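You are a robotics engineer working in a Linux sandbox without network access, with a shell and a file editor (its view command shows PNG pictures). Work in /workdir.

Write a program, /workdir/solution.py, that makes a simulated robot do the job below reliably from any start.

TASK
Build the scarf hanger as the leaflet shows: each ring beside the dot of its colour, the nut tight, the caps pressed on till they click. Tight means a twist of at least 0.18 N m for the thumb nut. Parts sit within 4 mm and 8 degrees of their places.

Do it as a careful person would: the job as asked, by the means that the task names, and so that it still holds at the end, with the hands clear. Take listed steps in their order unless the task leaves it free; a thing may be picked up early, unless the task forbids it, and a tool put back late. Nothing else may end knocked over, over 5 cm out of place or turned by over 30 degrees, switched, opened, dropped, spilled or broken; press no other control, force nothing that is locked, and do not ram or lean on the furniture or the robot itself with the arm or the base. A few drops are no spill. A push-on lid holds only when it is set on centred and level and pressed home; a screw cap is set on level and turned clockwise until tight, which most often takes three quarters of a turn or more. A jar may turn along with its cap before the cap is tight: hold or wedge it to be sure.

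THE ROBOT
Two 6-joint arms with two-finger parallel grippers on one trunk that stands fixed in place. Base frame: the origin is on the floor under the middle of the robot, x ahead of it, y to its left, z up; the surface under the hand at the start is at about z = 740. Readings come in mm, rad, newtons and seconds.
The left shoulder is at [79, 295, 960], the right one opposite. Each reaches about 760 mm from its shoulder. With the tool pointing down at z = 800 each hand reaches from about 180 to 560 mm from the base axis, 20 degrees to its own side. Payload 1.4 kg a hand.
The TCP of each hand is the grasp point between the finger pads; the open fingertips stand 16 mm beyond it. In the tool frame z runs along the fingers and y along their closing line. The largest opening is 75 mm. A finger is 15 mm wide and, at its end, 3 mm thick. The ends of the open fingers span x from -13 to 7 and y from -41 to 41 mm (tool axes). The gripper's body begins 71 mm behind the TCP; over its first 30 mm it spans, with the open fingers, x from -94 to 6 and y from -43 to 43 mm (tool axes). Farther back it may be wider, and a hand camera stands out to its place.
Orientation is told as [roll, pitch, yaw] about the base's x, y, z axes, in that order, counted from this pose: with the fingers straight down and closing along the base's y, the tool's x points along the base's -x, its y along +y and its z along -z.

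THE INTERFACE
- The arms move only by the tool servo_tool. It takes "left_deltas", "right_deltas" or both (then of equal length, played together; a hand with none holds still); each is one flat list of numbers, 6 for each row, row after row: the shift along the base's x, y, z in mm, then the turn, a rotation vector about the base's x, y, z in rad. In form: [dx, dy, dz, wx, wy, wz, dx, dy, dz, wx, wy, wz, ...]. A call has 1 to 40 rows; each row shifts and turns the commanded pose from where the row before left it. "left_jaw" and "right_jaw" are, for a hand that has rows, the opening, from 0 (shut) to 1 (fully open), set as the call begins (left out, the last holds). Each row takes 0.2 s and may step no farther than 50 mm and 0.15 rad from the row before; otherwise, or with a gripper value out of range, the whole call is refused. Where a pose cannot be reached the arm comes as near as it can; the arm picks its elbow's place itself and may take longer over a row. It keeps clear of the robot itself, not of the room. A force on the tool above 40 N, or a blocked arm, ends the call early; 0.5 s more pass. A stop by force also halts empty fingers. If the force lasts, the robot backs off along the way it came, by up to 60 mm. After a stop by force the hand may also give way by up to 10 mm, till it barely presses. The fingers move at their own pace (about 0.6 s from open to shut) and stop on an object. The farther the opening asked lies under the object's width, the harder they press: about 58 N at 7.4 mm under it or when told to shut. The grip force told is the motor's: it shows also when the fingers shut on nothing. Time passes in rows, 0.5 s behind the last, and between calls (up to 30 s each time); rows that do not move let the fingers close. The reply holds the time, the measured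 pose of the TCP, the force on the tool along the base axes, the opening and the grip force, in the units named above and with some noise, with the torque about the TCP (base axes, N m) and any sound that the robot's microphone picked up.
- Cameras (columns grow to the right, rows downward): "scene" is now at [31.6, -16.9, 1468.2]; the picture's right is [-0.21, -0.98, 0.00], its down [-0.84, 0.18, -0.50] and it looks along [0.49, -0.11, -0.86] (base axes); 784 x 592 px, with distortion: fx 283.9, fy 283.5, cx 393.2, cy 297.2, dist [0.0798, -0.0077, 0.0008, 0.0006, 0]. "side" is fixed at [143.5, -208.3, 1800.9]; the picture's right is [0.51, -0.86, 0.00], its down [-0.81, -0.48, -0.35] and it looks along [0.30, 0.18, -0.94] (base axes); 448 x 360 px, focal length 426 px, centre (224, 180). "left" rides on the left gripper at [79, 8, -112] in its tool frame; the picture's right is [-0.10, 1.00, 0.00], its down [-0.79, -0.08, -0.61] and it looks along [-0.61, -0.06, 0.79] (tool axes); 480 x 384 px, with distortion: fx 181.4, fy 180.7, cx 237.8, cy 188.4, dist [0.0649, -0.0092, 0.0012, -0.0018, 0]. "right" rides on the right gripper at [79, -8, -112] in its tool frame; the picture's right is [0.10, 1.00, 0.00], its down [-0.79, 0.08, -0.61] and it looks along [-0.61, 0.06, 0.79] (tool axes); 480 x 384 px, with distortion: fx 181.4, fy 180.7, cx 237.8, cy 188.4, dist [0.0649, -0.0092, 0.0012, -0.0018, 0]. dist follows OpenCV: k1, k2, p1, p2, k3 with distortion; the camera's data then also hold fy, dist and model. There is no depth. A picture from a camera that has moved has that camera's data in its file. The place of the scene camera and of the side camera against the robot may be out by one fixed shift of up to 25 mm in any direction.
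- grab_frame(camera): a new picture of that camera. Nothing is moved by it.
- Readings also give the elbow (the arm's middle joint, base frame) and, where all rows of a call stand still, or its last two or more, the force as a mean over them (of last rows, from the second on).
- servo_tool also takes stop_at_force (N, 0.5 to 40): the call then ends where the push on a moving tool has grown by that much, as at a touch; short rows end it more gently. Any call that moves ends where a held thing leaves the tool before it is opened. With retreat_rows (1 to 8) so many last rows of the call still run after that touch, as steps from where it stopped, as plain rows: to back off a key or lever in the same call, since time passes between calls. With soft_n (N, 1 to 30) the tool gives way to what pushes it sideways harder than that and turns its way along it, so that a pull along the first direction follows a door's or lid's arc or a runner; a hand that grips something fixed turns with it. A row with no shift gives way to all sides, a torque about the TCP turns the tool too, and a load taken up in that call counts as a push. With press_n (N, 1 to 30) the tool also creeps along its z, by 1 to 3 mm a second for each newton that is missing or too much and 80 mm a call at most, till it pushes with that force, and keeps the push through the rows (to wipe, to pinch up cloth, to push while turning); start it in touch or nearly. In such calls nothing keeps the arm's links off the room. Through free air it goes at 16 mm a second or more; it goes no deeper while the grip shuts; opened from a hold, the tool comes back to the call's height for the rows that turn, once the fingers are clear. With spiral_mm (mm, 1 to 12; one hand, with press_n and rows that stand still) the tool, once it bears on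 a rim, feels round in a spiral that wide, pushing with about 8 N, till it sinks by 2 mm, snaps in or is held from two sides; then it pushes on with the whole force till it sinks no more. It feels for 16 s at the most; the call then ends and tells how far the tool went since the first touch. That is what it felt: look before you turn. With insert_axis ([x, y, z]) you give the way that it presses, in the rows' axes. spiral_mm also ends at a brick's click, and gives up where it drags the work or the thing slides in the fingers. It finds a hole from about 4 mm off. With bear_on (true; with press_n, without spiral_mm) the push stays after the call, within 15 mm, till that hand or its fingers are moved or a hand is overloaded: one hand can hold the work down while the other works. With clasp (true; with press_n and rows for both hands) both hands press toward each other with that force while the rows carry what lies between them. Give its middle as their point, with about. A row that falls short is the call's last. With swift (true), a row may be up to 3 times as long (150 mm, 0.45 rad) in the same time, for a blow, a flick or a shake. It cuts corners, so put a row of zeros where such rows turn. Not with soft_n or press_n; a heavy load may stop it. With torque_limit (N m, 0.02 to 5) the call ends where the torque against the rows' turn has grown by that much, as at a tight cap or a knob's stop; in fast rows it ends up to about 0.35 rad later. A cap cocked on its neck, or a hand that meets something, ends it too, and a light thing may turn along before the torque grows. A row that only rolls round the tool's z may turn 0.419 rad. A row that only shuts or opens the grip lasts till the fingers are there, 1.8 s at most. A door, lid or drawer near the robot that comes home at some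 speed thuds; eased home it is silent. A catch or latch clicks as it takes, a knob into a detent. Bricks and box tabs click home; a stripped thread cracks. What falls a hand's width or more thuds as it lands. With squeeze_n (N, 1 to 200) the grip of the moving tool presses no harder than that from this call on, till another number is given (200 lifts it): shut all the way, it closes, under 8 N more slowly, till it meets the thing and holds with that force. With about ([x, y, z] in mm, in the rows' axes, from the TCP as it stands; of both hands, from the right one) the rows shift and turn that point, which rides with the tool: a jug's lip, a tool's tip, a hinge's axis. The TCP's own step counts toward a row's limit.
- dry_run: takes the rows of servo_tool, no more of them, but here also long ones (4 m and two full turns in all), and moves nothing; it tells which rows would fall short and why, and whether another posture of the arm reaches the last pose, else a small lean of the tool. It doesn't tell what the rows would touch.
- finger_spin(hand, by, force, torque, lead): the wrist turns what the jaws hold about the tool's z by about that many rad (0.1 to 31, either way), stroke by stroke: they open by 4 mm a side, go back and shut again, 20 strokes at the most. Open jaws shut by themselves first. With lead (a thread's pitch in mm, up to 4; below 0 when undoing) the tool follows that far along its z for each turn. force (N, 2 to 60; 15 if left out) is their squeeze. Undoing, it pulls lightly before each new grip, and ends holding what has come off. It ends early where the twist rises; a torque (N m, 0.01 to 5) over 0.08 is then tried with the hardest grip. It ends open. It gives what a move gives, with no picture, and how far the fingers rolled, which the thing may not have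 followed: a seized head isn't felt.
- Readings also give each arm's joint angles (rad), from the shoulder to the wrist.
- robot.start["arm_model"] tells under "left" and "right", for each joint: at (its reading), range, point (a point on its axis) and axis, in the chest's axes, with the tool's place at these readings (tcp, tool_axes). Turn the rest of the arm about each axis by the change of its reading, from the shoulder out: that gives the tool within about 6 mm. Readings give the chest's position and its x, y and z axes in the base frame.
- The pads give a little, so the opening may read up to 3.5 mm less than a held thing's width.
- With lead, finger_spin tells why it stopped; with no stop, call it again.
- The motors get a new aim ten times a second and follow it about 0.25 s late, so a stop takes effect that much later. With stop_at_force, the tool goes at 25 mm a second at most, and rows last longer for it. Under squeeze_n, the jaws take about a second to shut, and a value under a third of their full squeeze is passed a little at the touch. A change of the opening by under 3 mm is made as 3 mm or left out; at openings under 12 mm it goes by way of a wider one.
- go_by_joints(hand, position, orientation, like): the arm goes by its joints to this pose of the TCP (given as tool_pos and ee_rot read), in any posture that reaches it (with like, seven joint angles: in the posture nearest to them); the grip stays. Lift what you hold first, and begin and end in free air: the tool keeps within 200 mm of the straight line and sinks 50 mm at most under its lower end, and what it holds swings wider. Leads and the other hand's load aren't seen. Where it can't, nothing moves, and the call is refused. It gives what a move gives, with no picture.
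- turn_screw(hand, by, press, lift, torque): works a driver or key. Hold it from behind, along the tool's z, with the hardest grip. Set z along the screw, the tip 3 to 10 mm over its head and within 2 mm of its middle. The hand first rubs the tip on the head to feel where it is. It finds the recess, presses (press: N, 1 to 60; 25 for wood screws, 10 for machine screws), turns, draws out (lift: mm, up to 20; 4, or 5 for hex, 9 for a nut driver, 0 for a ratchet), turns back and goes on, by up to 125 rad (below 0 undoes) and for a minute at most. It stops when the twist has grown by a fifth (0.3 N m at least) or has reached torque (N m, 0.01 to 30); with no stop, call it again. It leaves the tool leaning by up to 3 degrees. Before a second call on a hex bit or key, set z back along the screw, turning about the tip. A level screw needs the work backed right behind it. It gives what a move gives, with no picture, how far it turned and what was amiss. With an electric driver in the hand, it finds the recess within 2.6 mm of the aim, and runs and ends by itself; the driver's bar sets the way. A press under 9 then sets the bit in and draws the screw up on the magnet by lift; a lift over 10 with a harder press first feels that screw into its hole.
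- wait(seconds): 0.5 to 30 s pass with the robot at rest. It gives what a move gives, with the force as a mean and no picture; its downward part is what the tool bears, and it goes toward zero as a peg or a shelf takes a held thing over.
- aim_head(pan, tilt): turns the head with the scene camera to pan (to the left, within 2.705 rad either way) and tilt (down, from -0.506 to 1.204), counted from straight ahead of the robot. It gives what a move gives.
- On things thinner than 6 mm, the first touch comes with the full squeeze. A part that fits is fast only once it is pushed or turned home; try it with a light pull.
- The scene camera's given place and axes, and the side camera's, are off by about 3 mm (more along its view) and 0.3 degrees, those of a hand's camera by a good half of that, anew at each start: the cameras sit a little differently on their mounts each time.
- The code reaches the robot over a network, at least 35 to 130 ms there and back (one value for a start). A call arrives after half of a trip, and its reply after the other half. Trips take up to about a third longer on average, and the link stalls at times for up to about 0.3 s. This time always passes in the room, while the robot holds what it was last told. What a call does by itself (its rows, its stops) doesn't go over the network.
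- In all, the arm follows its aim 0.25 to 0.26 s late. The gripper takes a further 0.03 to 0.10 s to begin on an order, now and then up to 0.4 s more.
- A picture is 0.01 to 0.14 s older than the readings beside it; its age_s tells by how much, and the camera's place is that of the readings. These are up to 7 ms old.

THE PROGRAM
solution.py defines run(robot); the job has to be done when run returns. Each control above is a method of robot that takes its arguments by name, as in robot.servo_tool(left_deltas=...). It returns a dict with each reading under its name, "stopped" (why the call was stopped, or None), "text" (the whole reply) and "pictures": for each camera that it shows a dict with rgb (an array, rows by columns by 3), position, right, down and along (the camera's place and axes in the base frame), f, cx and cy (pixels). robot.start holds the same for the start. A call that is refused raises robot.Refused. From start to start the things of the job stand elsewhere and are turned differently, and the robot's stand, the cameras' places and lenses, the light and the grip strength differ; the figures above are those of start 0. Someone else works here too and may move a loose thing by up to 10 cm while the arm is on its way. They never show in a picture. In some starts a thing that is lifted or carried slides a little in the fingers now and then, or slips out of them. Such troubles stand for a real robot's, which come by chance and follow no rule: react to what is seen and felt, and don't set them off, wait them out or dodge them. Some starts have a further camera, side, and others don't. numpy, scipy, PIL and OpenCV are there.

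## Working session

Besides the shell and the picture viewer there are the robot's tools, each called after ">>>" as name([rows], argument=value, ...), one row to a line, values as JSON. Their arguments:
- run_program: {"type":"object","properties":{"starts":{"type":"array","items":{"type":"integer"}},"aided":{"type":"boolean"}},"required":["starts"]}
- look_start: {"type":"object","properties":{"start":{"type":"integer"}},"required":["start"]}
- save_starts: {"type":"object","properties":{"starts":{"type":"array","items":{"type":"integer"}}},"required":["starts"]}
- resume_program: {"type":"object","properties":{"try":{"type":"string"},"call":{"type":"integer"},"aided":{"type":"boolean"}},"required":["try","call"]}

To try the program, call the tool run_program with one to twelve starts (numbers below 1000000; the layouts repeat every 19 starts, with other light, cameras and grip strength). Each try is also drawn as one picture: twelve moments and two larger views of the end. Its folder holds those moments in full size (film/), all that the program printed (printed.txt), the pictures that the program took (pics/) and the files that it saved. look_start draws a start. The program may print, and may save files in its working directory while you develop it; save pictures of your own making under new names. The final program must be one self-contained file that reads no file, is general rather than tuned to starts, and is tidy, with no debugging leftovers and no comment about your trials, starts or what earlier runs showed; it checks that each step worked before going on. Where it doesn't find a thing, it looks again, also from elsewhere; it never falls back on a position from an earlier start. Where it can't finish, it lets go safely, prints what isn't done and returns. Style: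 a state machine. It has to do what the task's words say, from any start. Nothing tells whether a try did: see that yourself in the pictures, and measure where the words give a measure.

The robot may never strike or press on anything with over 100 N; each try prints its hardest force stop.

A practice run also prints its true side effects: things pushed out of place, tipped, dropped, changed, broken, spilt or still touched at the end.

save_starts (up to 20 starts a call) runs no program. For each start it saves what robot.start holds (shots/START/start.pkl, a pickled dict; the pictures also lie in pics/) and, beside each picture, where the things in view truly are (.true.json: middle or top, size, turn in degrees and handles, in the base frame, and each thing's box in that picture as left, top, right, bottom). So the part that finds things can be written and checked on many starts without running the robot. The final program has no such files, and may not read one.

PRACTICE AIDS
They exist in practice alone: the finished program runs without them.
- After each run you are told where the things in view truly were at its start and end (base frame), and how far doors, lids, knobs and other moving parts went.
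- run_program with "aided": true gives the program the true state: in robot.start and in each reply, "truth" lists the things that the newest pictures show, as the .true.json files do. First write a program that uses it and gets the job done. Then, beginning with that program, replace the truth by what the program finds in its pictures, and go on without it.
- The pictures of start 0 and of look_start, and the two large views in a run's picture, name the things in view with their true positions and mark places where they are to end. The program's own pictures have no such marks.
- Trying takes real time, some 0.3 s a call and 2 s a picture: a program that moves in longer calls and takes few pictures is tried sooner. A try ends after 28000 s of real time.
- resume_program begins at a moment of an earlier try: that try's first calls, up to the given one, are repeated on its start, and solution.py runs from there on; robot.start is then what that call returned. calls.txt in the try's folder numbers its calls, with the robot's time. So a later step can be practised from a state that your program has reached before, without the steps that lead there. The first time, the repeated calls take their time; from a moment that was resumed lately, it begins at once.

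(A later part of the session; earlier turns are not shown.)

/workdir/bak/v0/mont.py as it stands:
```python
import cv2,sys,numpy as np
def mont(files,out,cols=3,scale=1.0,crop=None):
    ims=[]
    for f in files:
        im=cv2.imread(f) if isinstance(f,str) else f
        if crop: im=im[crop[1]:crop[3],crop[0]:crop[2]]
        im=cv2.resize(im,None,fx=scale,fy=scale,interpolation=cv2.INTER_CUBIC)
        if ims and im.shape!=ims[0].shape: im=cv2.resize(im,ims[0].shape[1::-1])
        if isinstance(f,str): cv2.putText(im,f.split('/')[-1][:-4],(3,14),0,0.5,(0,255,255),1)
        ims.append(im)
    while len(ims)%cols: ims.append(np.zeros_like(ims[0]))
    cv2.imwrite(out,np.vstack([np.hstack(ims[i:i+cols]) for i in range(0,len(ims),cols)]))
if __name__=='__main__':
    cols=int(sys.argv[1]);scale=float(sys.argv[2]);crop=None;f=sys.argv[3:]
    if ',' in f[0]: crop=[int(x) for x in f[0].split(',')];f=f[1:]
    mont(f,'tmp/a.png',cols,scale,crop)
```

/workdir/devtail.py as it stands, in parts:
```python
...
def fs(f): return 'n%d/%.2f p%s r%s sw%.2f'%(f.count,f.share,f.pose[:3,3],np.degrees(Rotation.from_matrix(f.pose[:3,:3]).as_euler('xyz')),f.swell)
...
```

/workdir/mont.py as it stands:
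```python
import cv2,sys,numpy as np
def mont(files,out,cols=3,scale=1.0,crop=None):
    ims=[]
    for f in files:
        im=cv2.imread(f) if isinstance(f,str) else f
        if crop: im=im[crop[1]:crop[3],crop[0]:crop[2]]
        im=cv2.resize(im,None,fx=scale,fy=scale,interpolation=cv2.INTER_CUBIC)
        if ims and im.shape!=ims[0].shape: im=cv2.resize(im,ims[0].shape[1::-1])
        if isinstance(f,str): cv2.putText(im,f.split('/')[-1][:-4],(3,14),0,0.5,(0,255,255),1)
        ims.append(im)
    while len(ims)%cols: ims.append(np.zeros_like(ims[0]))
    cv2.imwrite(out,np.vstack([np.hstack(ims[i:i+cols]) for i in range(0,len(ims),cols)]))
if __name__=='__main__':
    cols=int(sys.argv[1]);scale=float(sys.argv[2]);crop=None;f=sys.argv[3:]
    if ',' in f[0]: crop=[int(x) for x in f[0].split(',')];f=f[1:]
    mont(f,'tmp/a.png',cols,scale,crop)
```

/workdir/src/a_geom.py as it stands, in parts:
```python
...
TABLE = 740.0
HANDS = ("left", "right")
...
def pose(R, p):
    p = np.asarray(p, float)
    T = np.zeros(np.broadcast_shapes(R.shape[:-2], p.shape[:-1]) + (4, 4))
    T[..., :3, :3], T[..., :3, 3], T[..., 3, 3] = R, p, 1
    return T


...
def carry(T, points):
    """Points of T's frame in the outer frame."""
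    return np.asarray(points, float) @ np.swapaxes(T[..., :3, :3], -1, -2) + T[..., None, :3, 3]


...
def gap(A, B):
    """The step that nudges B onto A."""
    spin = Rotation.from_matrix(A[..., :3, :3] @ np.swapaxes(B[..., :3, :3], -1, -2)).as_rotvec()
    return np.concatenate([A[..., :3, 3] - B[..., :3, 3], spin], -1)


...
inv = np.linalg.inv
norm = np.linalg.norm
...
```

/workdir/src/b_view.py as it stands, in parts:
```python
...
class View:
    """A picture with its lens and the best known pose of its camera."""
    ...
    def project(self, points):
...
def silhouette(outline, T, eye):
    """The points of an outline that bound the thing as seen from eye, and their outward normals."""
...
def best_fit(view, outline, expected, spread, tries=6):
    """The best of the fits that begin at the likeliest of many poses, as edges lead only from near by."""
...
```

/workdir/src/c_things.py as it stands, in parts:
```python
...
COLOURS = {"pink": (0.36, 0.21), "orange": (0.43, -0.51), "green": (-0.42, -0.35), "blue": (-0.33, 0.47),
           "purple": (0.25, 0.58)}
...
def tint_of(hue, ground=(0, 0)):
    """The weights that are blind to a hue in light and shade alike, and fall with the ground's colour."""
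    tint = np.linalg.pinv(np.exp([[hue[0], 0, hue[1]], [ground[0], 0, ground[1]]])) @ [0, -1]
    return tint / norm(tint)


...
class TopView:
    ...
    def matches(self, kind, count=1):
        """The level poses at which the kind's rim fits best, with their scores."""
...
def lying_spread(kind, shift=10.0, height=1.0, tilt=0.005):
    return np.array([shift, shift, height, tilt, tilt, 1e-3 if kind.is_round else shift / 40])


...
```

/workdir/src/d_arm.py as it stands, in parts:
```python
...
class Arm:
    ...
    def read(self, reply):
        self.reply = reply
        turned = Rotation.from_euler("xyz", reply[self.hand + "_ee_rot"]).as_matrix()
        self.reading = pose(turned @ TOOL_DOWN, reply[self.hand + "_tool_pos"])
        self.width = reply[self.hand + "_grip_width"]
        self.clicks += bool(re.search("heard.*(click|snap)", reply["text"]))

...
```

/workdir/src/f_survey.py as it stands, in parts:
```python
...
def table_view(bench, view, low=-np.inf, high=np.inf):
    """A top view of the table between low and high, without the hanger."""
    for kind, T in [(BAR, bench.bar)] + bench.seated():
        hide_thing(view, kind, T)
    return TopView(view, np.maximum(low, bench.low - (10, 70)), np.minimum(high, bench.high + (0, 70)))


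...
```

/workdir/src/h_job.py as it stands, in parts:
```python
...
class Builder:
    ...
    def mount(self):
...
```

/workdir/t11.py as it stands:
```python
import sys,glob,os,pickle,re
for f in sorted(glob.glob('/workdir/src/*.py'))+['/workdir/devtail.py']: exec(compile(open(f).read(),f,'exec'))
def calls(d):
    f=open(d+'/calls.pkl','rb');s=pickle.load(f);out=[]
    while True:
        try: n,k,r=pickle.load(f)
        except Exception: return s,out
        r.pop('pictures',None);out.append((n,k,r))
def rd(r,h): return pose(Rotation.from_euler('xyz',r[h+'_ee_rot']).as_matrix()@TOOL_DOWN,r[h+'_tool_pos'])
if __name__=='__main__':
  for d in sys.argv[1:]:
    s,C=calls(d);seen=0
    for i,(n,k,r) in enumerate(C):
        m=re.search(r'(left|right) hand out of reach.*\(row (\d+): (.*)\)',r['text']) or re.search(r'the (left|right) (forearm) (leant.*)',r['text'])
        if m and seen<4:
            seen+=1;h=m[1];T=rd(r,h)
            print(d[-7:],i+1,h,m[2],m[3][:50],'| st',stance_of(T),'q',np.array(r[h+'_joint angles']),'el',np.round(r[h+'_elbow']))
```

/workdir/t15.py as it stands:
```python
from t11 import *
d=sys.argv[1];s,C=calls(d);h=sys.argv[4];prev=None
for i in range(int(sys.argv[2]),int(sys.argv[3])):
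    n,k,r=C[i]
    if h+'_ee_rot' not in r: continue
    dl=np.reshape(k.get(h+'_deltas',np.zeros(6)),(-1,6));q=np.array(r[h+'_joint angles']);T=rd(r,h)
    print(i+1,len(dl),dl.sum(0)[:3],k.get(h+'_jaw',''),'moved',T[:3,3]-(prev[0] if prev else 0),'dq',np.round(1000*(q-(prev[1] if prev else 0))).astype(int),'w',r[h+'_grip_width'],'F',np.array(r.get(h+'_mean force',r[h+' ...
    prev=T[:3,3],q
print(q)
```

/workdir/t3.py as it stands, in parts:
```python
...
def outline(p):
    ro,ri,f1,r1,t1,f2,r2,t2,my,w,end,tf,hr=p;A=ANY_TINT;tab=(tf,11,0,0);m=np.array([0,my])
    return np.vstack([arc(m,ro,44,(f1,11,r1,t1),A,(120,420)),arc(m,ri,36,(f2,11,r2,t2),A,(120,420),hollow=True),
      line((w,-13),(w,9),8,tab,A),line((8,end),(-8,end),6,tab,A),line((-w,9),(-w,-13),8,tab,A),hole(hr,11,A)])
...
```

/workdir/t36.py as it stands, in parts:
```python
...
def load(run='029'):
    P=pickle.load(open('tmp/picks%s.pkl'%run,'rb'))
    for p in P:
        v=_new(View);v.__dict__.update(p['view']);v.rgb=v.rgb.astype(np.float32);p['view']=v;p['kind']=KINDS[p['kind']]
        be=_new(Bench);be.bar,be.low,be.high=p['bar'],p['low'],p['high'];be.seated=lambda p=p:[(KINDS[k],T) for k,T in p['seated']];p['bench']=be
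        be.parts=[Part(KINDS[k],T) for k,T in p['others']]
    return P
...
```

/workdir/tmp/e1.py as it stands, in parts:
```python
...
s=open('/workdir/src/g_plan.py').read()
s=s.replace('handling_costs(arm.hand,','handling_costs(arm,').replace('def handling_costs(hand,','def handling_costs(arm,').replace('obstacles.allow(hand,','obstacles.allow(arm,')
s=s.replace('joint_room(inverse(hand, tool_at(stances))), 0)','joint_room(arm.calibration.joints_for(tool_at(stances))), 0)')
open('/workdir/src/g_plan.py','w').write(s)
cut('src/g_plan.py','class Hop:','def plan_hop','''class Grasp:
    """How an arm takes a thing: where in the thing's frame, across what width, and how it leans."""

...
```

View /workdir/tmp/a.png

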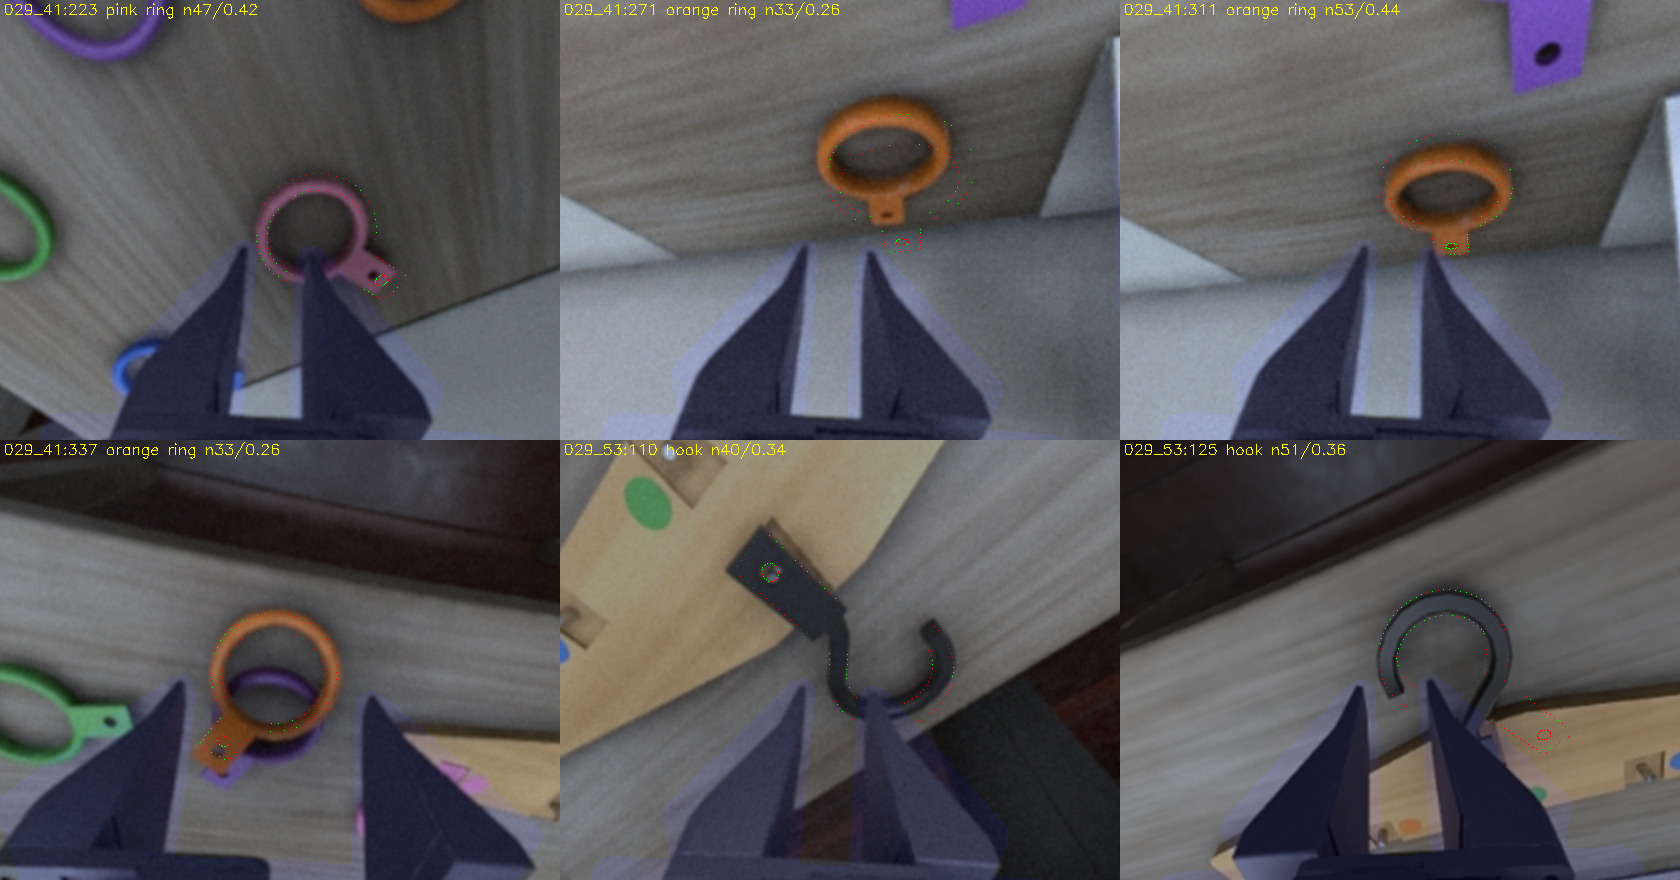

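```bash
cd /workdir && grep -n "calib\|^bench" runs/029_start41/printed.txt; sed -n 218,232p runs/029_start41/printed.txt | cut -c1-170; sed -n 266,272p runs/029_start41/printed.txt | cut -c1-170;sed -n 306,318p runs/029_start41/printed.txt | cut -c1-170; cat > t38.py <<'EOF'
exec(open("/workdir/t36.py").read().rsplit("if __name__",1)[0])
for p in load():
    if p['tag'] not in sys.argv[1:]: continue
    v,kind,be=p['view'],p['kind'],p['bench']
    top=table_view(be,v,p['pose'][:2,3]-110,p['pose'][:2,3]+110)
    fs_=[best_fit(v,kind.outline,T,np.array([8,8,8,.08,.08,.1]),12) for T in [p['pose']]+[T for _,T in top.matches(kind,3)]]
    print(p['tag'],fs(max(fs_,key=lambda f:f.count)),'cam',v.pose[:3,3],v.pose[:3,2])
EOF
python3 t38.py 41:221 41:229 41:269 41:277 41:285 41:309 41:335 53:108 53:123 51:394 45:202
```

```text
2:bench [505.5 -56.9] 113.18 [ 357.5 -528.9] [752.5 405.1] [639.59 -62.42] ['pink', 'orange', 'green', 'blue', 'purple']
7:calib 0.09 139
8:calib 1.65 180
9:calib 1.76 252
10:calib 2.79 230
11:calib 3.43 158
12:calib 3.94 193
13:calib 4.03 255
16:calib 0.40 104
17:calib 1.32 151
18:calib 3.37 175
19:calib 4.73 185
20:calib 5.13 163
21:calib 5.58 135
22:calib 6.55 137
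survey n180/0.67 p[451.16  19.6  738.05] r[-0.1   0.13 80.95] sw-0.07 ['pi', 'or', 'gr', 'bl', 'pu', 'ca', 'ca', 'ca', 'ca', 'ca']
== 372 PLAN 849s real 696
HOP pink ring right [ 12.95 -65.93   0.52   6.  ] 0.00 [ 609.57 -476.29] [ 407.46 -196.32] False 2.26
== 372 PICK 849s real 697
pick pink ring n47/0.42 p[ 606.42 -472.65  735.82] r[   0.02    0.1  -150.04] sw-0.17 [-3.15  3.64 -4.18]
Trying to take a part: a finger has landed on something beside the pink ring.
== 379 RECOVER 864s real 704
== 381 SURVEY 868s real 706
survey n181/0.68 p[451.2   19.34 737.86] r[-0.16  0.18 80.92] sw-0.09 ['pi', 'or', 'gr', 'bl', 'pu', 'ca', 'ca', 'ca', 'ca', 'ca']
== 383 PLAN 874s real 710
HOP pink ring right [  0.   -69.4   -3.14   6.  ] 24.00 [ 616.54 -478.59] [ 386.03 -244.86] False 2.58
== 383 PICK 874s real 711
pick pink ring n61/0.48 p[ 621.1  -482.21  736.39] r[   0.06   -0.2  -149.37] sw0.11 [ 4.56 -3.63 -3.61]
low [-1.58  0.94] 3.07 -1.87
shut 3.56 5.00
survey n166/0.69 p[451.21  19.11 737.84] r[-0.14  0.18 80.89] sw-0.07 ['or', 'gr', 'bl', 'pu', 'ca', 'ca', 'ca', 'ca', 'ca']
== 440 PLAN 962s real 770
HOP orange ring right [ 25.02 -50.2    1.31   6.  ] 32.00 [ 707.5  -353.06] [ 431.67 -273.98] False 3.42
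== 440 PICK 962s real 771
pick orange ring n33/0.26 p[ 697.36 -347.6   738.71] r[  0.28   0.05 -96.39] sw-0.04 [-10.14   5.46  -1.29]
Trying to take a part: the orange ring is not where it was.
== 442 RECOVER 971s real 775
survey n155/0.65 p[451.19  19.24 737.85] r[-0.09  0.16 80.9 ] sw-0.07 ['or', 'gr', 'bl', 'pu', 'ca', 'ca', 'ca', 'ca', 'ca']
== 460 PLAN 1041s real 819
HOP orange ring right [ 25.02 -50.2    1.31   6.  ] 32.00 [ 707.31 -352.88] [ 431.67 -273.98] False 3.42
== 460 PICK 1041s real 820
pick orange ring n53/0.44 p[ 705.93 -355.59  735.64] r[ -0.2    0.11 -96.09] sw-0.03 [-1.38 -2.72 -4.36]
low [-2.55  0.68] 2.33 -3.67
shut 2.25 5.60
grip n30/0.34 p[ 747.   -112.17  736.48] r[  0.18   0.08 -60.94] sw-0.01 [2.96 0.16 0.15] 5.60
== 477 LAY 1067s real 837
== 485 SURVEY 1082s real 846
survey n157/0.66 p[451.24  19.05 737.74] r[-0.17  0.16 80.91] sw-0.07 ['or', 'gr', 'bl', 'pu', 'ca', 'ca', 'ca', 'ca', 'ca']
== 487 PLAN 1088s real 851
HOP orange ring right [  0.  -43.5   2.2  57.8] 0.00 [ 441.09 -269.43] [ 391.63 -460.21] False 2.22
41:221 n65/0.58 p[ 602.5  -477.87  721.77] r[  -2.02   -3.27 -150.09] sw0.09 cam [ 602.88 -350.08  903.52] [-0.26 -0.55 -0.79]
41:229 n68/0.54 p[ 621.54 -482.34  735.82] r[  -0.23   -2.18 -150.44] sw0.13 cam [ 479.73 -483.9   860.56] [ 0.74  0.48 -0.47]
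41:269 n45/0.36 p[ 673.61 -350.73  736.08] r[  -7.54    1.8  -110.53] sw0.04 cam [ 528.76 -322.86  844.39] [ 0.88 -0.31 -0.35]
41:277 n61/0.48 p[ 702.89 -355.17  724.17] r[  -2.89    4.68 -102.62] sw0.05 cam [ 530.04 -322.01  844.93] [ 0.89 -0.32 -0.34]
41:285 n47/0.37 p[ 682.09 -352.67  721.24] r[ -1.12   5.59 -96.17] sw0.12 cam [ 530.49 -322.85  843.73] [ 0.89 -0.31 -0.34]
41:309 n69/0.57 p[ 716.36 -357.41  729.9 ] r[ -1.33  -0.44 -97.06] sw-0.01 cam [ 527.36 -322.92  843.83] [ 0.89 -0.31 -0.34]
41:335 n77/0.61 p[ 441.8  -268.47  757.74] r[  10.52    5.7  -118.98] sw-0.06 cam [ 324.6  -261.69  901.61] [ 0.6   0.12 -0.79]
45:202 n82/0.78 p[ 614.22 -300.03  733.47] r[  -0.92   -0.66 -104.8 ] sw0.11 cam [ 435.89 -246.57  842.83] [ 0.85 -0.4  -0.35]
51:394 n90/0.71 p[ 622.33 -368.18  734.31] r[ 1.39  0.42 94.5 ] sw0.12 cam [ 529.02 -356.38  839.67] [ 0.92  0.15 -0.35]
53:108 n48/0.68 p[420.12 -17.73 758.33] r[-11.19   1.72  91.75] sw-0.06 cam [425.64 -52.75 900.79] [-0.46  0.4  -0.79]
53:123 n66/0.75 p[410.7   12.63 753.33] r[ -5.25   7.47 118.93] sw0.24 cam [276.07 -14.21 899.59] [ 0.58 -0.22 -0.79]
```

```bash
cd /workdir && cat > t39.py <<'EOF'
from t11 import *
for d in sys.argv[1:]:
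    f=open(d+'/calls.pkl','rb');s=pickle.load(f);last={};mount={h:inv(rd(s,h))@View(s['pictures'][h]).pose for h in HANDS};E=[];i=0
    while True:
        try: n,k,r=pickle.load(f)
        except Exception: break
        i+=1
        if n=='grab_frame' and k['camera'] in HANDS:
            h=k['camera'];g=gap(View(r['pictures'][h]).pose,rd(last,h)@mount[h]);E.append((norm(g[:3]),i))
            if norm(g[:3])>0.7: print(d[-2:],i,h,g[:3],np.degrees(g[3:]),np.array(last[h+'_joint angles']))
            keys=list(r)
        elif 'left_ee_rot' in r: last=r
    print(d,len(E),np.quantile([e[0] for e in E],[.5,.9,.99]),keys)
EOF
python3 t39.py runs/029_start41 runs/029_start51; python3 t15.py runs/029_start41 371 380 right
```

```text
41 7 left [-0.82 -0.94 -0.23] [-0.12 -0.06  0.06] [0.6  0.56 0.   1.71 0.87 1.69 1.67]
41 9 left [-1.   -0.4   0.07] [-0.17 -0.03 -0.  ] [0.81 0.64 0.   1.43 1.09 1.93 1.74]
41 17 left [ 1.7  -1.73  0.25] [ 0.14 -0.07 -0.01] [ 0.58  0.55  0.    1.7   0.74  1.25 -1.17]
41 19 left [ 1.41 -2.17  0.22] [ 0.08 -0.12  0.06] [ 0.56  0.8   0.    1.15  1.11  1.29 -1.43]
41 23 right [ 1.24 -0.2  -0.06] [ 0.04  0.01 -0.07] [ 0.88  0.82  0.    1.1   1.16  1.54 -0.56]
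41 25 right [ 0.7  -0.81 -0.34] [0.04 0.07 0.06] [ 0.75  0.6   0.    1.56  0.68  1.52 -0.16]
41 29 right [ 0.62 -0.29 -0.29] [-0.02 -0.04 -0.06] [ 0.24  1.    0.    0.86  1.28  1.31 -1.25]
41 31 right [-0.77  0.22 -0.38] [ 0.03 -0.02 -0.  ] [0.39 0.5  0.   1.82 0.57 1.84 0.59]
41 35 right [-0.22  0.8  -0.23] [-0.02 -0.1  -0.01] [0.41 0.71 0.   1.35 1.19 1.66 1.47]
41 39 left [ 1.97 -1.22  0.12] [ 0.11 -0.01  0.02] [ 0.41  0.71  0.    1.64  0.74  1.53 -1.13]
41 50 left [ 1.83 -1.08 -0.51] [ 0.1  -0.07  0.05] [ 0.41  0.78  0.    1.67  0.67  1.53 -1.14]
41 63 left [ 1.65 -0.78 -0.  ] [ 0.09 -0.01  0.04] [ 0.58  1.04  0.    1.02  1.04  1.53 -0.55]
41 74 left [ 1.83 -0.94  0.12] [ 0.14  0.07 -0.  ] [ 0.58  1.08  0.    1.05  0.98  1.53 -0.56]
41 76 left [ 1.95 -1.69  0.32] [ 0.14 -0.02  0.02] [ 0.46  0.93  0.    1.35  0.82  1.52 -1.15]
41 78 left [ 1.82 -1.67  0.34] [ 0.16 -0.07  0.02] [ 0.45  0.91  0.    1.38  0.8   1.51 -1.17]
41 84 left [-0.67 -0.31 -0.02] [-0.12  0.04 -0.06] [-0.29  0.89  0.    1.31  0.9   1.53  0.41]
41 95 left [-0.92 -0.34  0.06] [-0.15  0.03  0.01] [-0.3   0.95  0.    1.33  0.83  1.52  0.39]
41 106 right [ 0.73 -0.45 -0.35] [ 0.05 -0.   -0.04] [ 0.5   0.9   0.    1.32  1.03  1.57 -0.35]
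41 120 right [ 1.04  0.45 -0.2 ] [-0.04 -0.05 -0.02] [ 0.83  1.08  0.    0.95  1.22  1.57 -1.5 ]
41 122 right [ 1.82  0.21 -0.53] [-0.    0.06  0.01] [ 0.82  1.06  0.    1.02  1.16  1.57 -1.54]
41 124 right [ 1.07  0.29 -0.15] [-0.04 -0.01  0.  ] [ 0.82  1.06  0.    1.01  1.16  1.57 -1.54]
41 126 right [ 1.2   0.94 -0.08] [-0.11 -0.07 -0.02] [ 0.82  1.06  0.    1.    1.17  1.57 -1.54]
41 128 right [ 1.33  0.92 -0.2 ] [-0.07 -0.02  0.01] [ 0.82  1.06  0.    1.    1.16  1.57 -1.54]
41 130 right [ 1.03  0.42 -0.1 ] [-0.09  0.   -0.08] [ 0.82  1.06  0.    1.01  1.16  1.57 -1.54]
41 132 right [ 0.97  0.05 -0.25] [-0.01 -0.06 -0.08] [ 0.82  1.07  0.    1.03  1.13  1.57 -1.54]
41 144 right [ 1.36  0.07 -0.31] [-0.03 -0.01 -0.06] [ 0.82  1.05  0.    1.01  1.18  1.57 -1.54]
41 149 left [ 0.75 -0.12  0.21] [-0.04  0.09  0.03] [ 0.03  1.09  0.    0.92  0.65  1.51 -0.04]
41 186 left [-1.56 -1.34  0.12] [-0.12 -0.11 -0.02] [0.01 1.15 0.   0.8  1.15 1.53 1.61]
41 195 left [-1.42 -1.71  0.12] [-0.13 -0.09 -0.03] [0.01 1.2  0.   0.83 1.07 1.52 1.61]
41 198 left [-1.33 -0.87  0.06] [-0.08 -0.06 -0.02] [0.53 0.92 0.   1.21 0.98 1.53 1.59]
41 200 left [-1.03 -0.85  0.1 ] [-0.11 -0.05  0.02] [0.54 0.92 0.   1.22 0.96 1.53 1.61]
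41 202 left [-1.1  -0.68  0.08] [-0.14  0.02  0.05] [0.54 0.93 0.   1.22 0.96 1.53 1.61]
41 204 left [-1.2  -0.88  0.08] [-0.15  0.04 -0.02] [0.54 0.93 0.   1.21 0.96 1.53 1.61]
41 207 left [-0.96 -0.68  0.45] [-0.15  0.03 -0.02] [0.54 0.95 0.   1.2  0.95 1.52 1.6 ]
41 211 left [-1.29 -1.34  0.14] [-0.1  -0.06 -0.02] [0.55 0.91 0.   1.17 1.03 1.52 1.61]
41 215 left [-1.04 -1.   -0.2 ] [-0.12  0.04  0.06] [0.53 0.87 0.   1.25 0.98 1.53 1.77]
41 227 left [-1.05 -1.03 -0.22] [-0.14 -0.02  0.03] [0.53 0.87 0.   1.25 0.98 1.53 1.77]
41 259 left [-1.09 -0.93  0.28] [-0.14 -0.01  0.03] [0.53 0.86 0.   1.26 0.97 1.53 1.76]
41 272 left [-1.19 -0.93  0.18] [-0.14  0.    0.  ] [0.53 0.86 0.   1.26 0.97 1.53 1.76]
41 325 left [ 1.81 -0.78  0.07] [0.07 0.06 0.05] [ 0.62  1.21  0.    0.6   1.29  1.53 -0.55]
41 336 left [ 1.91 -0.78  0.07] [0.05 0.05 0.01] [ 0.62  1.21  0.    0.6   1.29  1.53 -0.55]
41 351 left [ 1.58 -0.89  0.24] [0.12 0.02 0.09] [ 0.64  1.17  0.    0.66  1.26  1.52 -0.74]
41 356 left [ 1.98 -1.71 -0.05] [ 0.08 -0.01  0.04] [ 0.41  1.11  0.    0.88  1.1   1.53 -1.43]
41 366 left [ 1.77 -2.01  0.08] [ 0.1  -0.08  0.05] [ 0.41  1.15  0.    0.93  1.04  1.53 -1.43]
41 368 left [ 1.91 -1.8   0.04] [ 0.18 -0.03  0.05] [ 0.46  0.88  0.    1.45  0.78  1.53 -1.3 ]
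41 374 right [0.63 0.94 0.34] [-0.11 -0.23 -0.  ] [-0.29  1.25  0.    0.61  1.37  1.57  1.8 ]
41 385 right [ 0.18 -0.67 -0.31] [-0.    0.06 -0.06] [-0.23  1.1   0.    0.93  0.9   1.29 -0.72]
41 397 right [-0.28 -0.55 -0.43] [ 0.05 -0.05 -0.05] [-0.25  1.18  0.    0.89  0.88  1.28 -0.76]
41 446 right [-0.92  0.66 -0.55] [ 0.01 -0.01 -0.09] [-0.07  1.25  0.    0.65  0.79  1.76  0.28]
41 450 right [-1.16  0.29 -1.1 ] [0.07 0.14 0.06] [-0.07  1.27  0.    0.62  0.81  1.75  0.27]
41 454 right [-0.54  0.33 -0.37] [ 0.13 -0.05 -0.02] [-0.07  1.26  0.    0.64  0.8   1.75  0.27]
41 458 right [-0.82  0.09 -0.68] [ 0.02 -0.1  -0.02] [-0.07  1.25  0.    0.64  0.8   1.75  0.26]
41 462 right [-0.39  0.21 -0.56] [ 0.04 -0.06 -0.03] [-0.07  1.24  0.    0.68  0.78  1.75  0.27]
runs/029_start41 84 [0.99 2.21 2.63] ['stopped', 'text', 'taken', 'pictures']
51 7 left [-0.22 -0.39  0.59] [0.08 0.04 0.01] [0.93 0.48 0.   1.75 0.49 1.67 0.21]
51 11 left [-1.61 -0.81  0.03] [0.04 0.01 0.04] [ 0.79  0.65  0.    1.49  0.92  1.51 -1.51]
51 13 left [-1.33 -0.69 -0.03] [0.04 0.01 0.08] [ 0.6   1.    0.    0.94  1.12  1.51 -1.56]
51 17 left [-0.32  0.83 -0.21] [ 0.01 -0.05  0.01] [0.61 0.44 0.   1.69 0.94 1.61 1.68]
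51 19 left [-0.43  1.35  0.14] [-0.06 -0.03  0.06] [0.71 0.91 0.   1.12 1.06 1.77 1.77]
51 29 right [-0.15 -0.75 -0.06] [ 0.09 -0.06 -0.01] [ 0.91  0.77  0.    1.24  0.75  1.56 -0.06]
51 62 left [-1.37 -1.13  0.39] [ 0.1  -0.11  0.12] [ 0.56  0.8   0.    1.48  0.79  1.59 -1.08]
51 71 left [-1.06 -1.29  0.16] [ 0.07 -0.05  0.03] [ 0.56  0.85  0.    1.51  0.7   1.59 -1.08]
51 73 left [-1.19 -1.45  0.32] [ 0.06 -0.07  0.01] [ 0.68  1.02  0.    1.18  0.87  1.59 -0.92]
51 79 left [-0.94 -1.11  0.38] [ 0.08 -0.06  0.07] [-0.22  0.77  0.    1.51  0.89  1.19 -1.82]
51 89 left [-0.98 -0.95  0.03] [0.08 0.04 0.02] [-0.21  0.83  0.    1.54  0.8   1.18 -1.81]
51 92 left [ 0.37 -1.27  1.55] [-0.22 -0.24  0.02] [ 0.7   1.28  0.    0.52  0.84  1.52 -0.15]
51 94 left [-0.39 -0.67  0.58] [ 0.08 -0.05  0.07] [ 0.71  1.33  0.    0.46  0.84  1.54 -0.15]
51 96 left [-1.05 -0.02 -0.87] [0.22 0.23 0.05] [ 0.72  1.35  0.    0.39  0.86  1.54 -0.15]
51 103 left [-0.39 -0.79  0.82] [0.04 0.05 0.03] [ 0.71  1.43  0.    0.25  0.97  1.54 -0.15]
51 105 left [ 0.2  -1.14  1.38] [-0.13 -0.21  0.07] [ 0.72  1.44  0.    0.24  0.97  1.54 -0.15]
51 107 left [-0.44 -0.74  0.67] [ 0.05 -0.05  0.07] [ 0.72  1.44  0.    0.24  0.97  1.54 -0.15]
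51 109 left [-0.44 -0.74  0.67] [ 0.05 -0.05  0.06] [ 0.72  1.44  0.    0.25  0.97  1.54 -0.15]
51 111 left [-0.34 -0.74  0.67] [ 0.06 -0.05  0.06] [ 0.72  1.44  0.    0.25  0.97  1.54 -0.15]
51 122 left [-1.07 -1.03  0.2 ] [ 0.08 -0.01  0.05] [-0.21  0.78  0.    1.49  0.89  1.18 -1.79]
51 133 left [-0.75 -1.2   0.28] [0.03 0.02 0.06] [-0.21  0.83  0.    1.54  0.8   1.18 -1.79]
51 136 left [-1.74 -0.08 -1.68] [0.37 0.32 0.06] [ 0.71  1.3   0.    0.5   0.85  1.52 -0.15]
51 138 left [-1.06  0.09 -0.69] [0.21 0.21 0.01] [ 0.71  1.35  0.    0.41  0.88  1.54 -0.14]
51 140 left [-0.51 -0.73  0.54] [ 0.02 -0.07  0.06] [ 0.71  1.35  0.    0.42  0.88  1.54 -0.14]
51 142 left [-0.38 -0.64  0.11] [ 0.06 -0.01  0.08] [ 0.71  1.37  0.    0.43  0.89  1.54 -0.14]
51 149 left [-0.08 -0.77  1.91] [-0.15 -0.25  0.03] [ 0.71  1.45  0.    0.24  1.    1.54 -0.14]
51 161 left [-1.1  -1.37 -0.39] [ 0.09 -0.03  0.03] [-0.02  0.75  0.    1.56  0.75  1.58 -1.57]
51 173 left [-0.72 -1.14 -0.23] [ 0.1  -0.    0.11] [-0.02  0.81  0.    1.59  0.67  1.59 -1.58]
51 284 left [-0.5  -0.69  0.45] [ 0.04 -0.    0.1 ] [ 0.04  1.04  0.    1.19  0.39  1.24 -0.62]
51 289 left [-0.07 -0.63  0.73] [-0.    0.02  0.03] [0.76 0.86 0.   1.4  0.23 1.62 0.07]
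51 293 left [-0.23 -0.08  0.66] [-0.    0.02 -0.  ] [0.76 0.86 0.   1.41 0.21 1.62 0.07]
51 296 left [-0.32 -0.57  0.65] [0.03 0.01 0.07] [0.76 0.87 0.   1.42 0.18 1.62 0.07]
51 298 left [-0.23 -0.45  0.56] [ 0.03 -0.01 -0.01] [0.76 0.87 0.   1.43 0.16 1.63 0.07]
51 300 left [-0.31 -0.83  0.53] [ 0.06 -0.01  0.09] [0.76 0.86 0.   1.45 0.14 1.63 0.07]
51 302 left [-0.4  -0.59  0.63] [ 0.04 -0.05  0.12] [0.77 0.85 0.   1.47 0.13 1.63 0.07]
51 303 left [-0.4  -0.59  0.63] [ 0.04 -0.05  0.11] [0.77 0.85 0.   1.47 0.13 1.63 0.07]
51 307 left [-0.18 -0.54  0.68] [ 0.04  0.02 -0.01] [0.76 0.83 0.   1.47 0.18 1.63 0.07]
51 308 left [-0.18 -0.54  0.68] [ 0.04  0.02 -0.01] [0.76 0.83 0.   1.47 0.18 1.63 0.07]
51 312 left [-0.18 -0.74  0.58] [0.05 0.03 0.  ] [0.76 0.83 0.   1.45 0.2  1.63 0.07]
51 323 left [-0.78 -0.37  0.73] [ 0.07 -0.03  0.08] [-0.01  1.    0.    1.16  0.43  1.03 -0.83]
51 333 left [-0.84 -0.72  0.69] [ 0.05 -0.03  0.11] [-0.01  1.07  0.    1.17  0.36  1.03 -0.82]
51 370 right [-0.05 -0.69 -0.26] [ 0.07 -0.02 -0.09] [ 0.61  0.96  0.    1.16  1.01  1.58 -1.44]
51 376 right [ 0.25 -0.84 -0.15] [ 0.05 -0.01 -0.05] [ 0.61  0.96  0.    1.16  1.01  1.58 -1.44]
51 392 left [-0.28 -0.84  0.14] [0.01 0.   0.05] [ 0.24  0.84  0.    1.38  0.59  1.45 -0.48]
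51 402 left [-0.07 -0.67  0.37] [ 0.05  0.02 -0.04] [ 0.23  0.89  0.    1.42  0.5   1.45 -0.49]
51 405 left [ 0.13 -0.98  0.03] [0.03 0.02 0.04] [0.76 1.16 0.   0.73 0.89 1.62 0.08]
51 407 left [-1.   -1.19 -0.48] [0.05 0.   0.01] [0.76 1.16 0.   0.75 0.86 1.61 0.08]
51 413 left [-0.01 -0.71  0.91] [-0.03 -0.15  0.02] [0.76 1.15 0.   0.66 0.96 1.62 0.08]
51 513 left [-1.1  -1.08 -0.02] [ 0.13 -0.07  0.09] [ 0.66  0.89  0.    1.3   0.87  1.59 -1.11]
51 523 left [-0.9  -0.96 -0.11] [0.04 0.05 0.03] [ 0.67  0.94  0.    1.33  0.8   1.59 -1.11]
51 525 left [-0.88 -0.97 -0.34] [ 0.02 -0.01  0.06] [ 0.62  1.04  0.    1.13  0.89  1.59 -1.06]
51 527 left [-1.19 -0.86  0.07] [ 0.06 -0.06  0.09] [ 0.62  1.05  0.    1.11  0.9   1.59 -1.04]
51 537 right [-0.57 -0.45 -0.26] [ 0.1  -0.04 -0.01] [-0.07  1.15  0.    0.85  0.59  1.43 -0.24]
51 591 right [ 0.42 -0.71  0.3 ] [ 0.03 -0.03 -0.05] [ 0.9   1.18  0.    0.79  1.17  1.56 -1.83]
51 595 right [ 0.32 -0.95 -0.08] [ 0.12 -0.02 -0.01] [ 0.9   1.18  0.    0.8   1.15  1.56 -1.83]
51 597 right [ 0.21 -0.7   0.09] [-0.   -0.04 -0.07] [ 0.9   1.19  0.    0.82  1.12  1.56 -1.83]
51 603 right [ 0.21 -0.68 -0.36] [ 0.07  0.01 -0.05] [ 0.9   1.16  0.    0.79  1.19  1.56 -1.83]
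51 608 right [-0.77  0.02 -0.25] [ 0.07  0.04 -0.04] [0.06 1.1  0.   0.95 0.56 1.81 0.4 ]
51 679 right [ 0.17 -0.68  0.01] [ 0.08 -0.03  0.02] [-0.2   0.57  0.    2.06  0.52  1.58  1.32]
51 684 right [ 0.5  -0.95  0.02] [-0.03 -0.05 -0.07] [ 0.75  0.84  0.    1.46  0.84  1.57 -1.88]
51 692 right [ 0.21 -0.71  0.21] [ 0.04 -0.11 -0.03] [ 0.74  0.86  0.    1.48  0.79  1.57 -1.89]
51 783 left [-1.09 -1.26 -0.15] [ 0.06 -0.05  0.06] [ 0.26  0.44  0.    2.11  0.52  1.59 -1.32]
51 793 left [-1.22 -0.79 -0.09] [ 0.06 -0.08  0.03] [ 0.26  0.52  0.    2.14  0.42  1.59 -1.32]
51 796 left [-1.01 -1.11  0.05] [ 0.1   0.04 -0.  ] [ 0.56  0.89  0.    1.29  0.88  1.59 -1.02]
51 798 left [-0.72 -0.92 -0.1 ] [0.04 0.06 0.06] [ 0.56  0.91  0.    1.28  0.88  1.58 -1.02]
51 800 left [-0.77 -0.94 -0.13] [ 0.03 -0.06  0.06] [ 0.56  0.91  0.    1.28  0.87  1.58 -1.02]
51 802 left [-0.96 -0.93 -0.32] [ 0.05 -0.09  0.14] [ 0.56  0.92  0.    1.29  0.86  1.58 -1.02]
51 804 left [-1.06 -1.03 -0.12] [ 0.05 -0.05  0.09] [ 0.56  0.93  0.    1.3   0.83  1.58 -1.02]
51 817 left [-1.39 -0.99 -0.23] [ 0.1  -0.12  0.03] [ 0.64  0.51  0.    1.99  0.58  1.59 -1.35]
51 826 left [-1.42 -1.24  0.17] [ 0.08 -0.03  0.05] [ 0.64  0.59  0.    2.02  0.47  1.59 -1.35]
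51 829 left [-0.9  -1.12 -0.39] [-0.    0.03  0.04] [ 0.72  0.98  0.    1.12  0.96  1.59 -1.28]
51 831 left [-1.51 -0.95 -0.12] [ 0.1  -0.    0.07] [ 0.72  1.01  0.    1.1   0.96  1.59 -1.27]
51 833 left [-1.3  -1.11 -0.22] [0.09 0.02 0.07] [ 0.73  1.01  0.    1.1   0.96  1.59 -1.27]
51 835 left [-1.5  -0.81 -0.32] [ 0.05 -0.01  0.06] [ 0.73  1.01  0.    1.1   0.95  1.59 -1.27]
51 838 left [-1.59 -1.12  0.03] [ 0.08 -0.13  0.02] [ 0.73  1.03  0.    1.11  0.93  1.59 -1.27]
51 851 left [ 0.05  1.13 -0.06] [0.02 0.05 0.14] [0.03 0.77 0.   1.51 0.77 1.59 0.97]
51 862 left [-0.02  1.09 -0.05] [-0.   -0.03  0.08] [0.03 0.85 0.   1.52 0.7  1.59 0.96]
51 865 left [-0.31  1.03 -0.12] [0.06 0.   0.03] [0.68 1.13 0.   0.81 1.1  1.59 1.61]
51 867 left [-0.28  1.02 -0.19] [ 0.07 -0.03  0.07] [0.68 1.16 0.   0.79 1.11 1.59 1.62]
51 869 left [-0.24  1.08  0.34] [-0.03 -0.01  0.07] [0.69 1.16 0.   0.81 1.1  1.59 1.62]
51 871 left [-0.16  0.87 -0.37] [ 0.03 -0.12  0.03] [0.69 1.16 0.   0.8  1.1  1.59 1.62]
51 873 left [-0.48  1.03 -0.44] [ 0.04 -0.08 -0.02] [0.69 1.17 0.   0.81 1.08 1.59 1.62]
51 887 left [-0.86 -1.09 -0.19] [0.05 0.   0.05] [ 0.42  1.04  0.    0.99  1.02  1.59 -1.15]
51 896 left [-0.78 -1.03 -0.4 ] [0.05 0.02 0.05] [ 0.42  1.1   0.    1.02  0.95  1.59 -1.15]
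51 928 right [-0.05 -0.38 -0.66] [ 0.06 -0.1  -0.  ] [0.33 0.83 0.   1.46 0.84 1.58 1.04]
51 946 left [-0.71 -1.03 -0.44] [ 0.01 -0.1   0.01] [-0.11  0.5   0.    2.    0.57  1.59 -1.47]
51 956 left [-0.78 -1.01 -0.14] [ 0.06 -0.04  0.04] [-0.11  0.58  0.    2.02  0.47  1.59 -1.48]
runs/029_start51 203 [0.58 1.5  2.03] ['stopped', 'text', 'taken', 'pictures']
373 29 [ 344.8   81.9 -189.3] 0.32 moved [ 560.  -405.8  787.4] dq [-295 1255    0  613 1372 1566 1803] w 24.4 F [ 3.23 -0.71 -0.07]
375 5 [ -4.8   2.4 -14. ]  moved [ -4.2   1.4 -12. ] dq [  0 -21   0  94 -73   0 -30] w 24.4 F [ 4.1 -1.1 -0.4]
376 4 [ -2.8  -0.8 -10.9]  moved [-4.4 -1.2 -9.8] dq [ -5 -11   0  59 -44   0   4] w 24.4 F [-2.1  0.6  0.7]
377 3 [ 1.1  0.3 -7. ]  moved [ 1.3  0.5 -2.9] dq [  3  11   0 -12   2   3   0] w 24.4 F [-1.7  0.6  2. ]
378 5 [ 0.  0. -8.]  moved [ 2.  -0.9 -0.4] dq [ 0  3  0 -5 -7  0  0] w 24.4 F [-1.    0.1   4.94]
379 3 [ 0.  0. -2.]  moved [0.6 0.2 0. ] dq [ 0  2  0 -4  0 -2  0] w 24.4 F [-2.55  0.69  5.36]
380 3 [0. 0. 0.] 0.512 moved [ 1.8 -0.4 -0.4] dq [ 0  0  0  2 -9 -3 -2] w 38.1 F [-1.43  0.16  3.33]
[-0.3   1.24  0.    0.75  1.24  1.56  1.77]
```

```bash
cd /workdir && cat > t38.py <<'EOF'
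exec(open("/workdir/t36.py").read().rsplit("if __name__",1)[0])
import mont
ims=[]
for p in load():
    if p['tag'] not in sys.argv[1:]: continue
    v,kind,be=p['view'],p['kind'],p['bench']
    top=table_view(be,v,p['pose'][:2,3]-110,p['pose'][:2,3]+110)
    fs_=[best_fit(v,kind.outline,T,np.array([8,8,8,.08,.08,.1]),12) for T in [p['pose']]+[T for _,T in top.matches(kind,3)]]
    f=max(fs_,key=lambda f:f.count);c=v.project(carry(f.pose,[kind.middle]))[0].astype(int);k=5
    im=cv2.resize(np.clip(v.rgb[c[1]-45:c[1]+45,c[0]-55:c[0]+55,::-1]*130,0,255).astype(np.uint8),None,fx=k,fy=k,interpolation=cv2.INTER_CUBIC)
    P,_=silhouette(kind.outline,f.pose,v.pose[:3,3])
    for u,a in zip(v.project(P)-c+(55,45),f.agree): cv2.circle(im,tuple(np.round((u+.5)*k-.5).astype(int).tolist()),1,(0,255,0) if a else (0,0,255),-1)
    cv2.putText(im,p['tag']+' '+fs(f),(3,14),0,0.4,(0,255,255),1);ims.append(im)
mont.mont(ims,'tmp/a.png',3,1)
EOF
python3 t38.py 41:221 41:229 41:277 41:309 51:394 45:202
```

```text
(no output)
```

View /workdir/tmp/a.png

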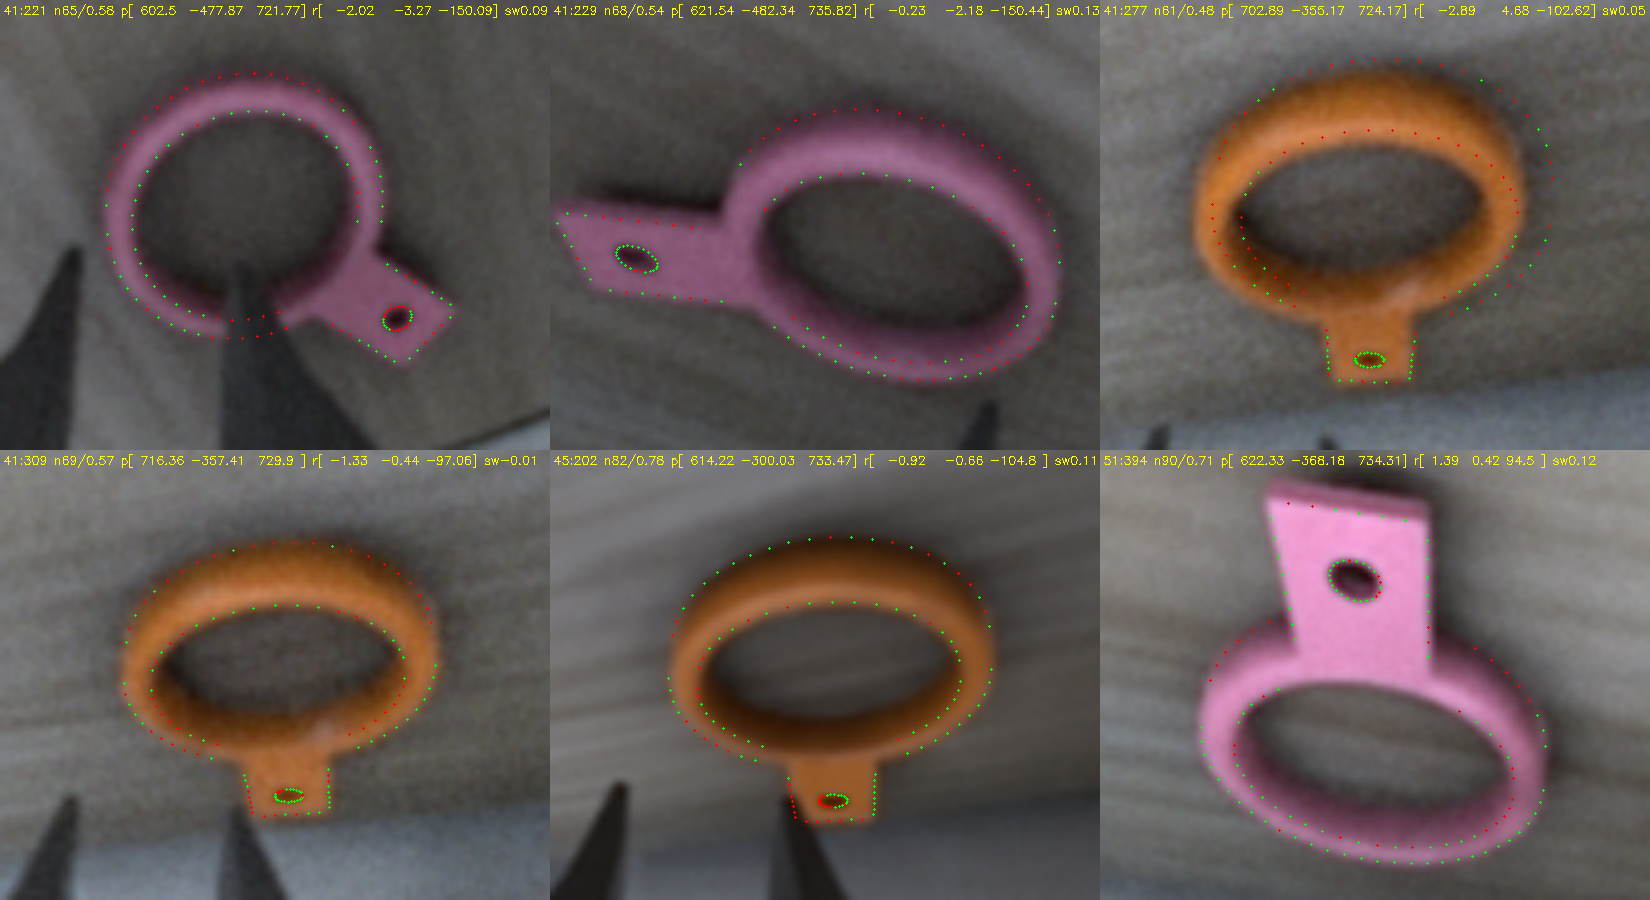

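```bash
cd /workdir && cat > t40.py <<'EOF'
exec(open("/workdir/t36.py").read().rsplit("if __name__",1)[0])
R={};LL={}
for p in load():
    v,kind,be=p['view'],p['kind'],p['bench']
    if kind.hue is None: continue
    s,l=p['tag'].split(':');L=LL.setdefault(s,open('runs/029_start%s/printed.txt'%s).read().split('\n'))[int(l):int(l)+3]
    low=[x for x in L if x.startswith('low')]
    if not low: continue
    floor=float(low[0].split()[-1]);row=[]
    for mode in (0,1,2):
        o=kind.outline.copy();t=tint_of(kind.hue)
        if mode==1: o[:len(kind.rim),8:]=t
        if mode==2:
            t=np.exp([kind.hue[0],0,kind.hue[1]]);t=t-t.mean();o[:len(kind.rim),8:]=t/norm(t)
        f=best_fit(v,o,p['pose'],lying_spread(kind,4,3));row+=[f.pose[2,3]-TABLE-floor,f.share]
    R.setdefault(kind.name,[]).append(row)
for k,a in R.items():
    a=np.array(a);print(k,len(a),'mean',a.mean(0),'sd',a.std(0),'min share',a[:,1::2].min(0))
EOF
python3 t40.py; python3 -c "
exec(open('t11.py').read().split('if __name__')[0])
for k,h in COLOURS.items(): print(k,tint_of(h))"
```

```text
thumb nut 17 mean [0.91 0.77 0.45 0.72 0.09 0.72] sd [2.03 0.08 2.13 0.07 2.13 0.08] min share [0.65 0.64 0.6 ]
clamp disc 21 mean [-0.65  0.89 -1.27  0.87 -2.37  0.81] sd [1.62 0.06 1.64 0.06 1.97 0.08] min share [0.78 0.7  0.61]
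pink ring 16 mean [-2.28  0.68 -0.9   0.37 -2.32  0.52] sd [0.62 0.07 1.79 0.08 0.78 0.09] min share [0.51 0.25 0.37]
orange ring 22 mean [-1.92  0.71 -1.43  0.37 -2.31  0.56] sd [0.66 0.09 2.24 0.07 0.98 0.1 ] min share [0.49 0.23 0.32]
green ring 15 mean [-0.86  0.71 -1.84  0.57 -2.2   0.68] sd [0.5  0.06 0.74 0.07 0.37 0.05] min share [0.58 0.46 0.59]
blue ring 11 mean [-1.38  0.71 -2.16  0.58 -2.08  0.64] sd [0.87 0.05 0.76 0.07 0.85 0.05] min share [0.64 0.49 0.57]
purple ring 15 mean [-1.35  0.69 -2.    0.58 -2.44  0.64] sd [0.81 0.06 0.78 0.06 0.78 0.05] min share [0.6  0.47 0.54]
pink [ 0.6  -0.8  -0.05]
orange [ 0.49 -0.26 -0.83]
green [-0.6   0.69 -0.42]
blue [-0.76 -0.34  0.55]
purple [-0.26 -0.75  0.61]
```

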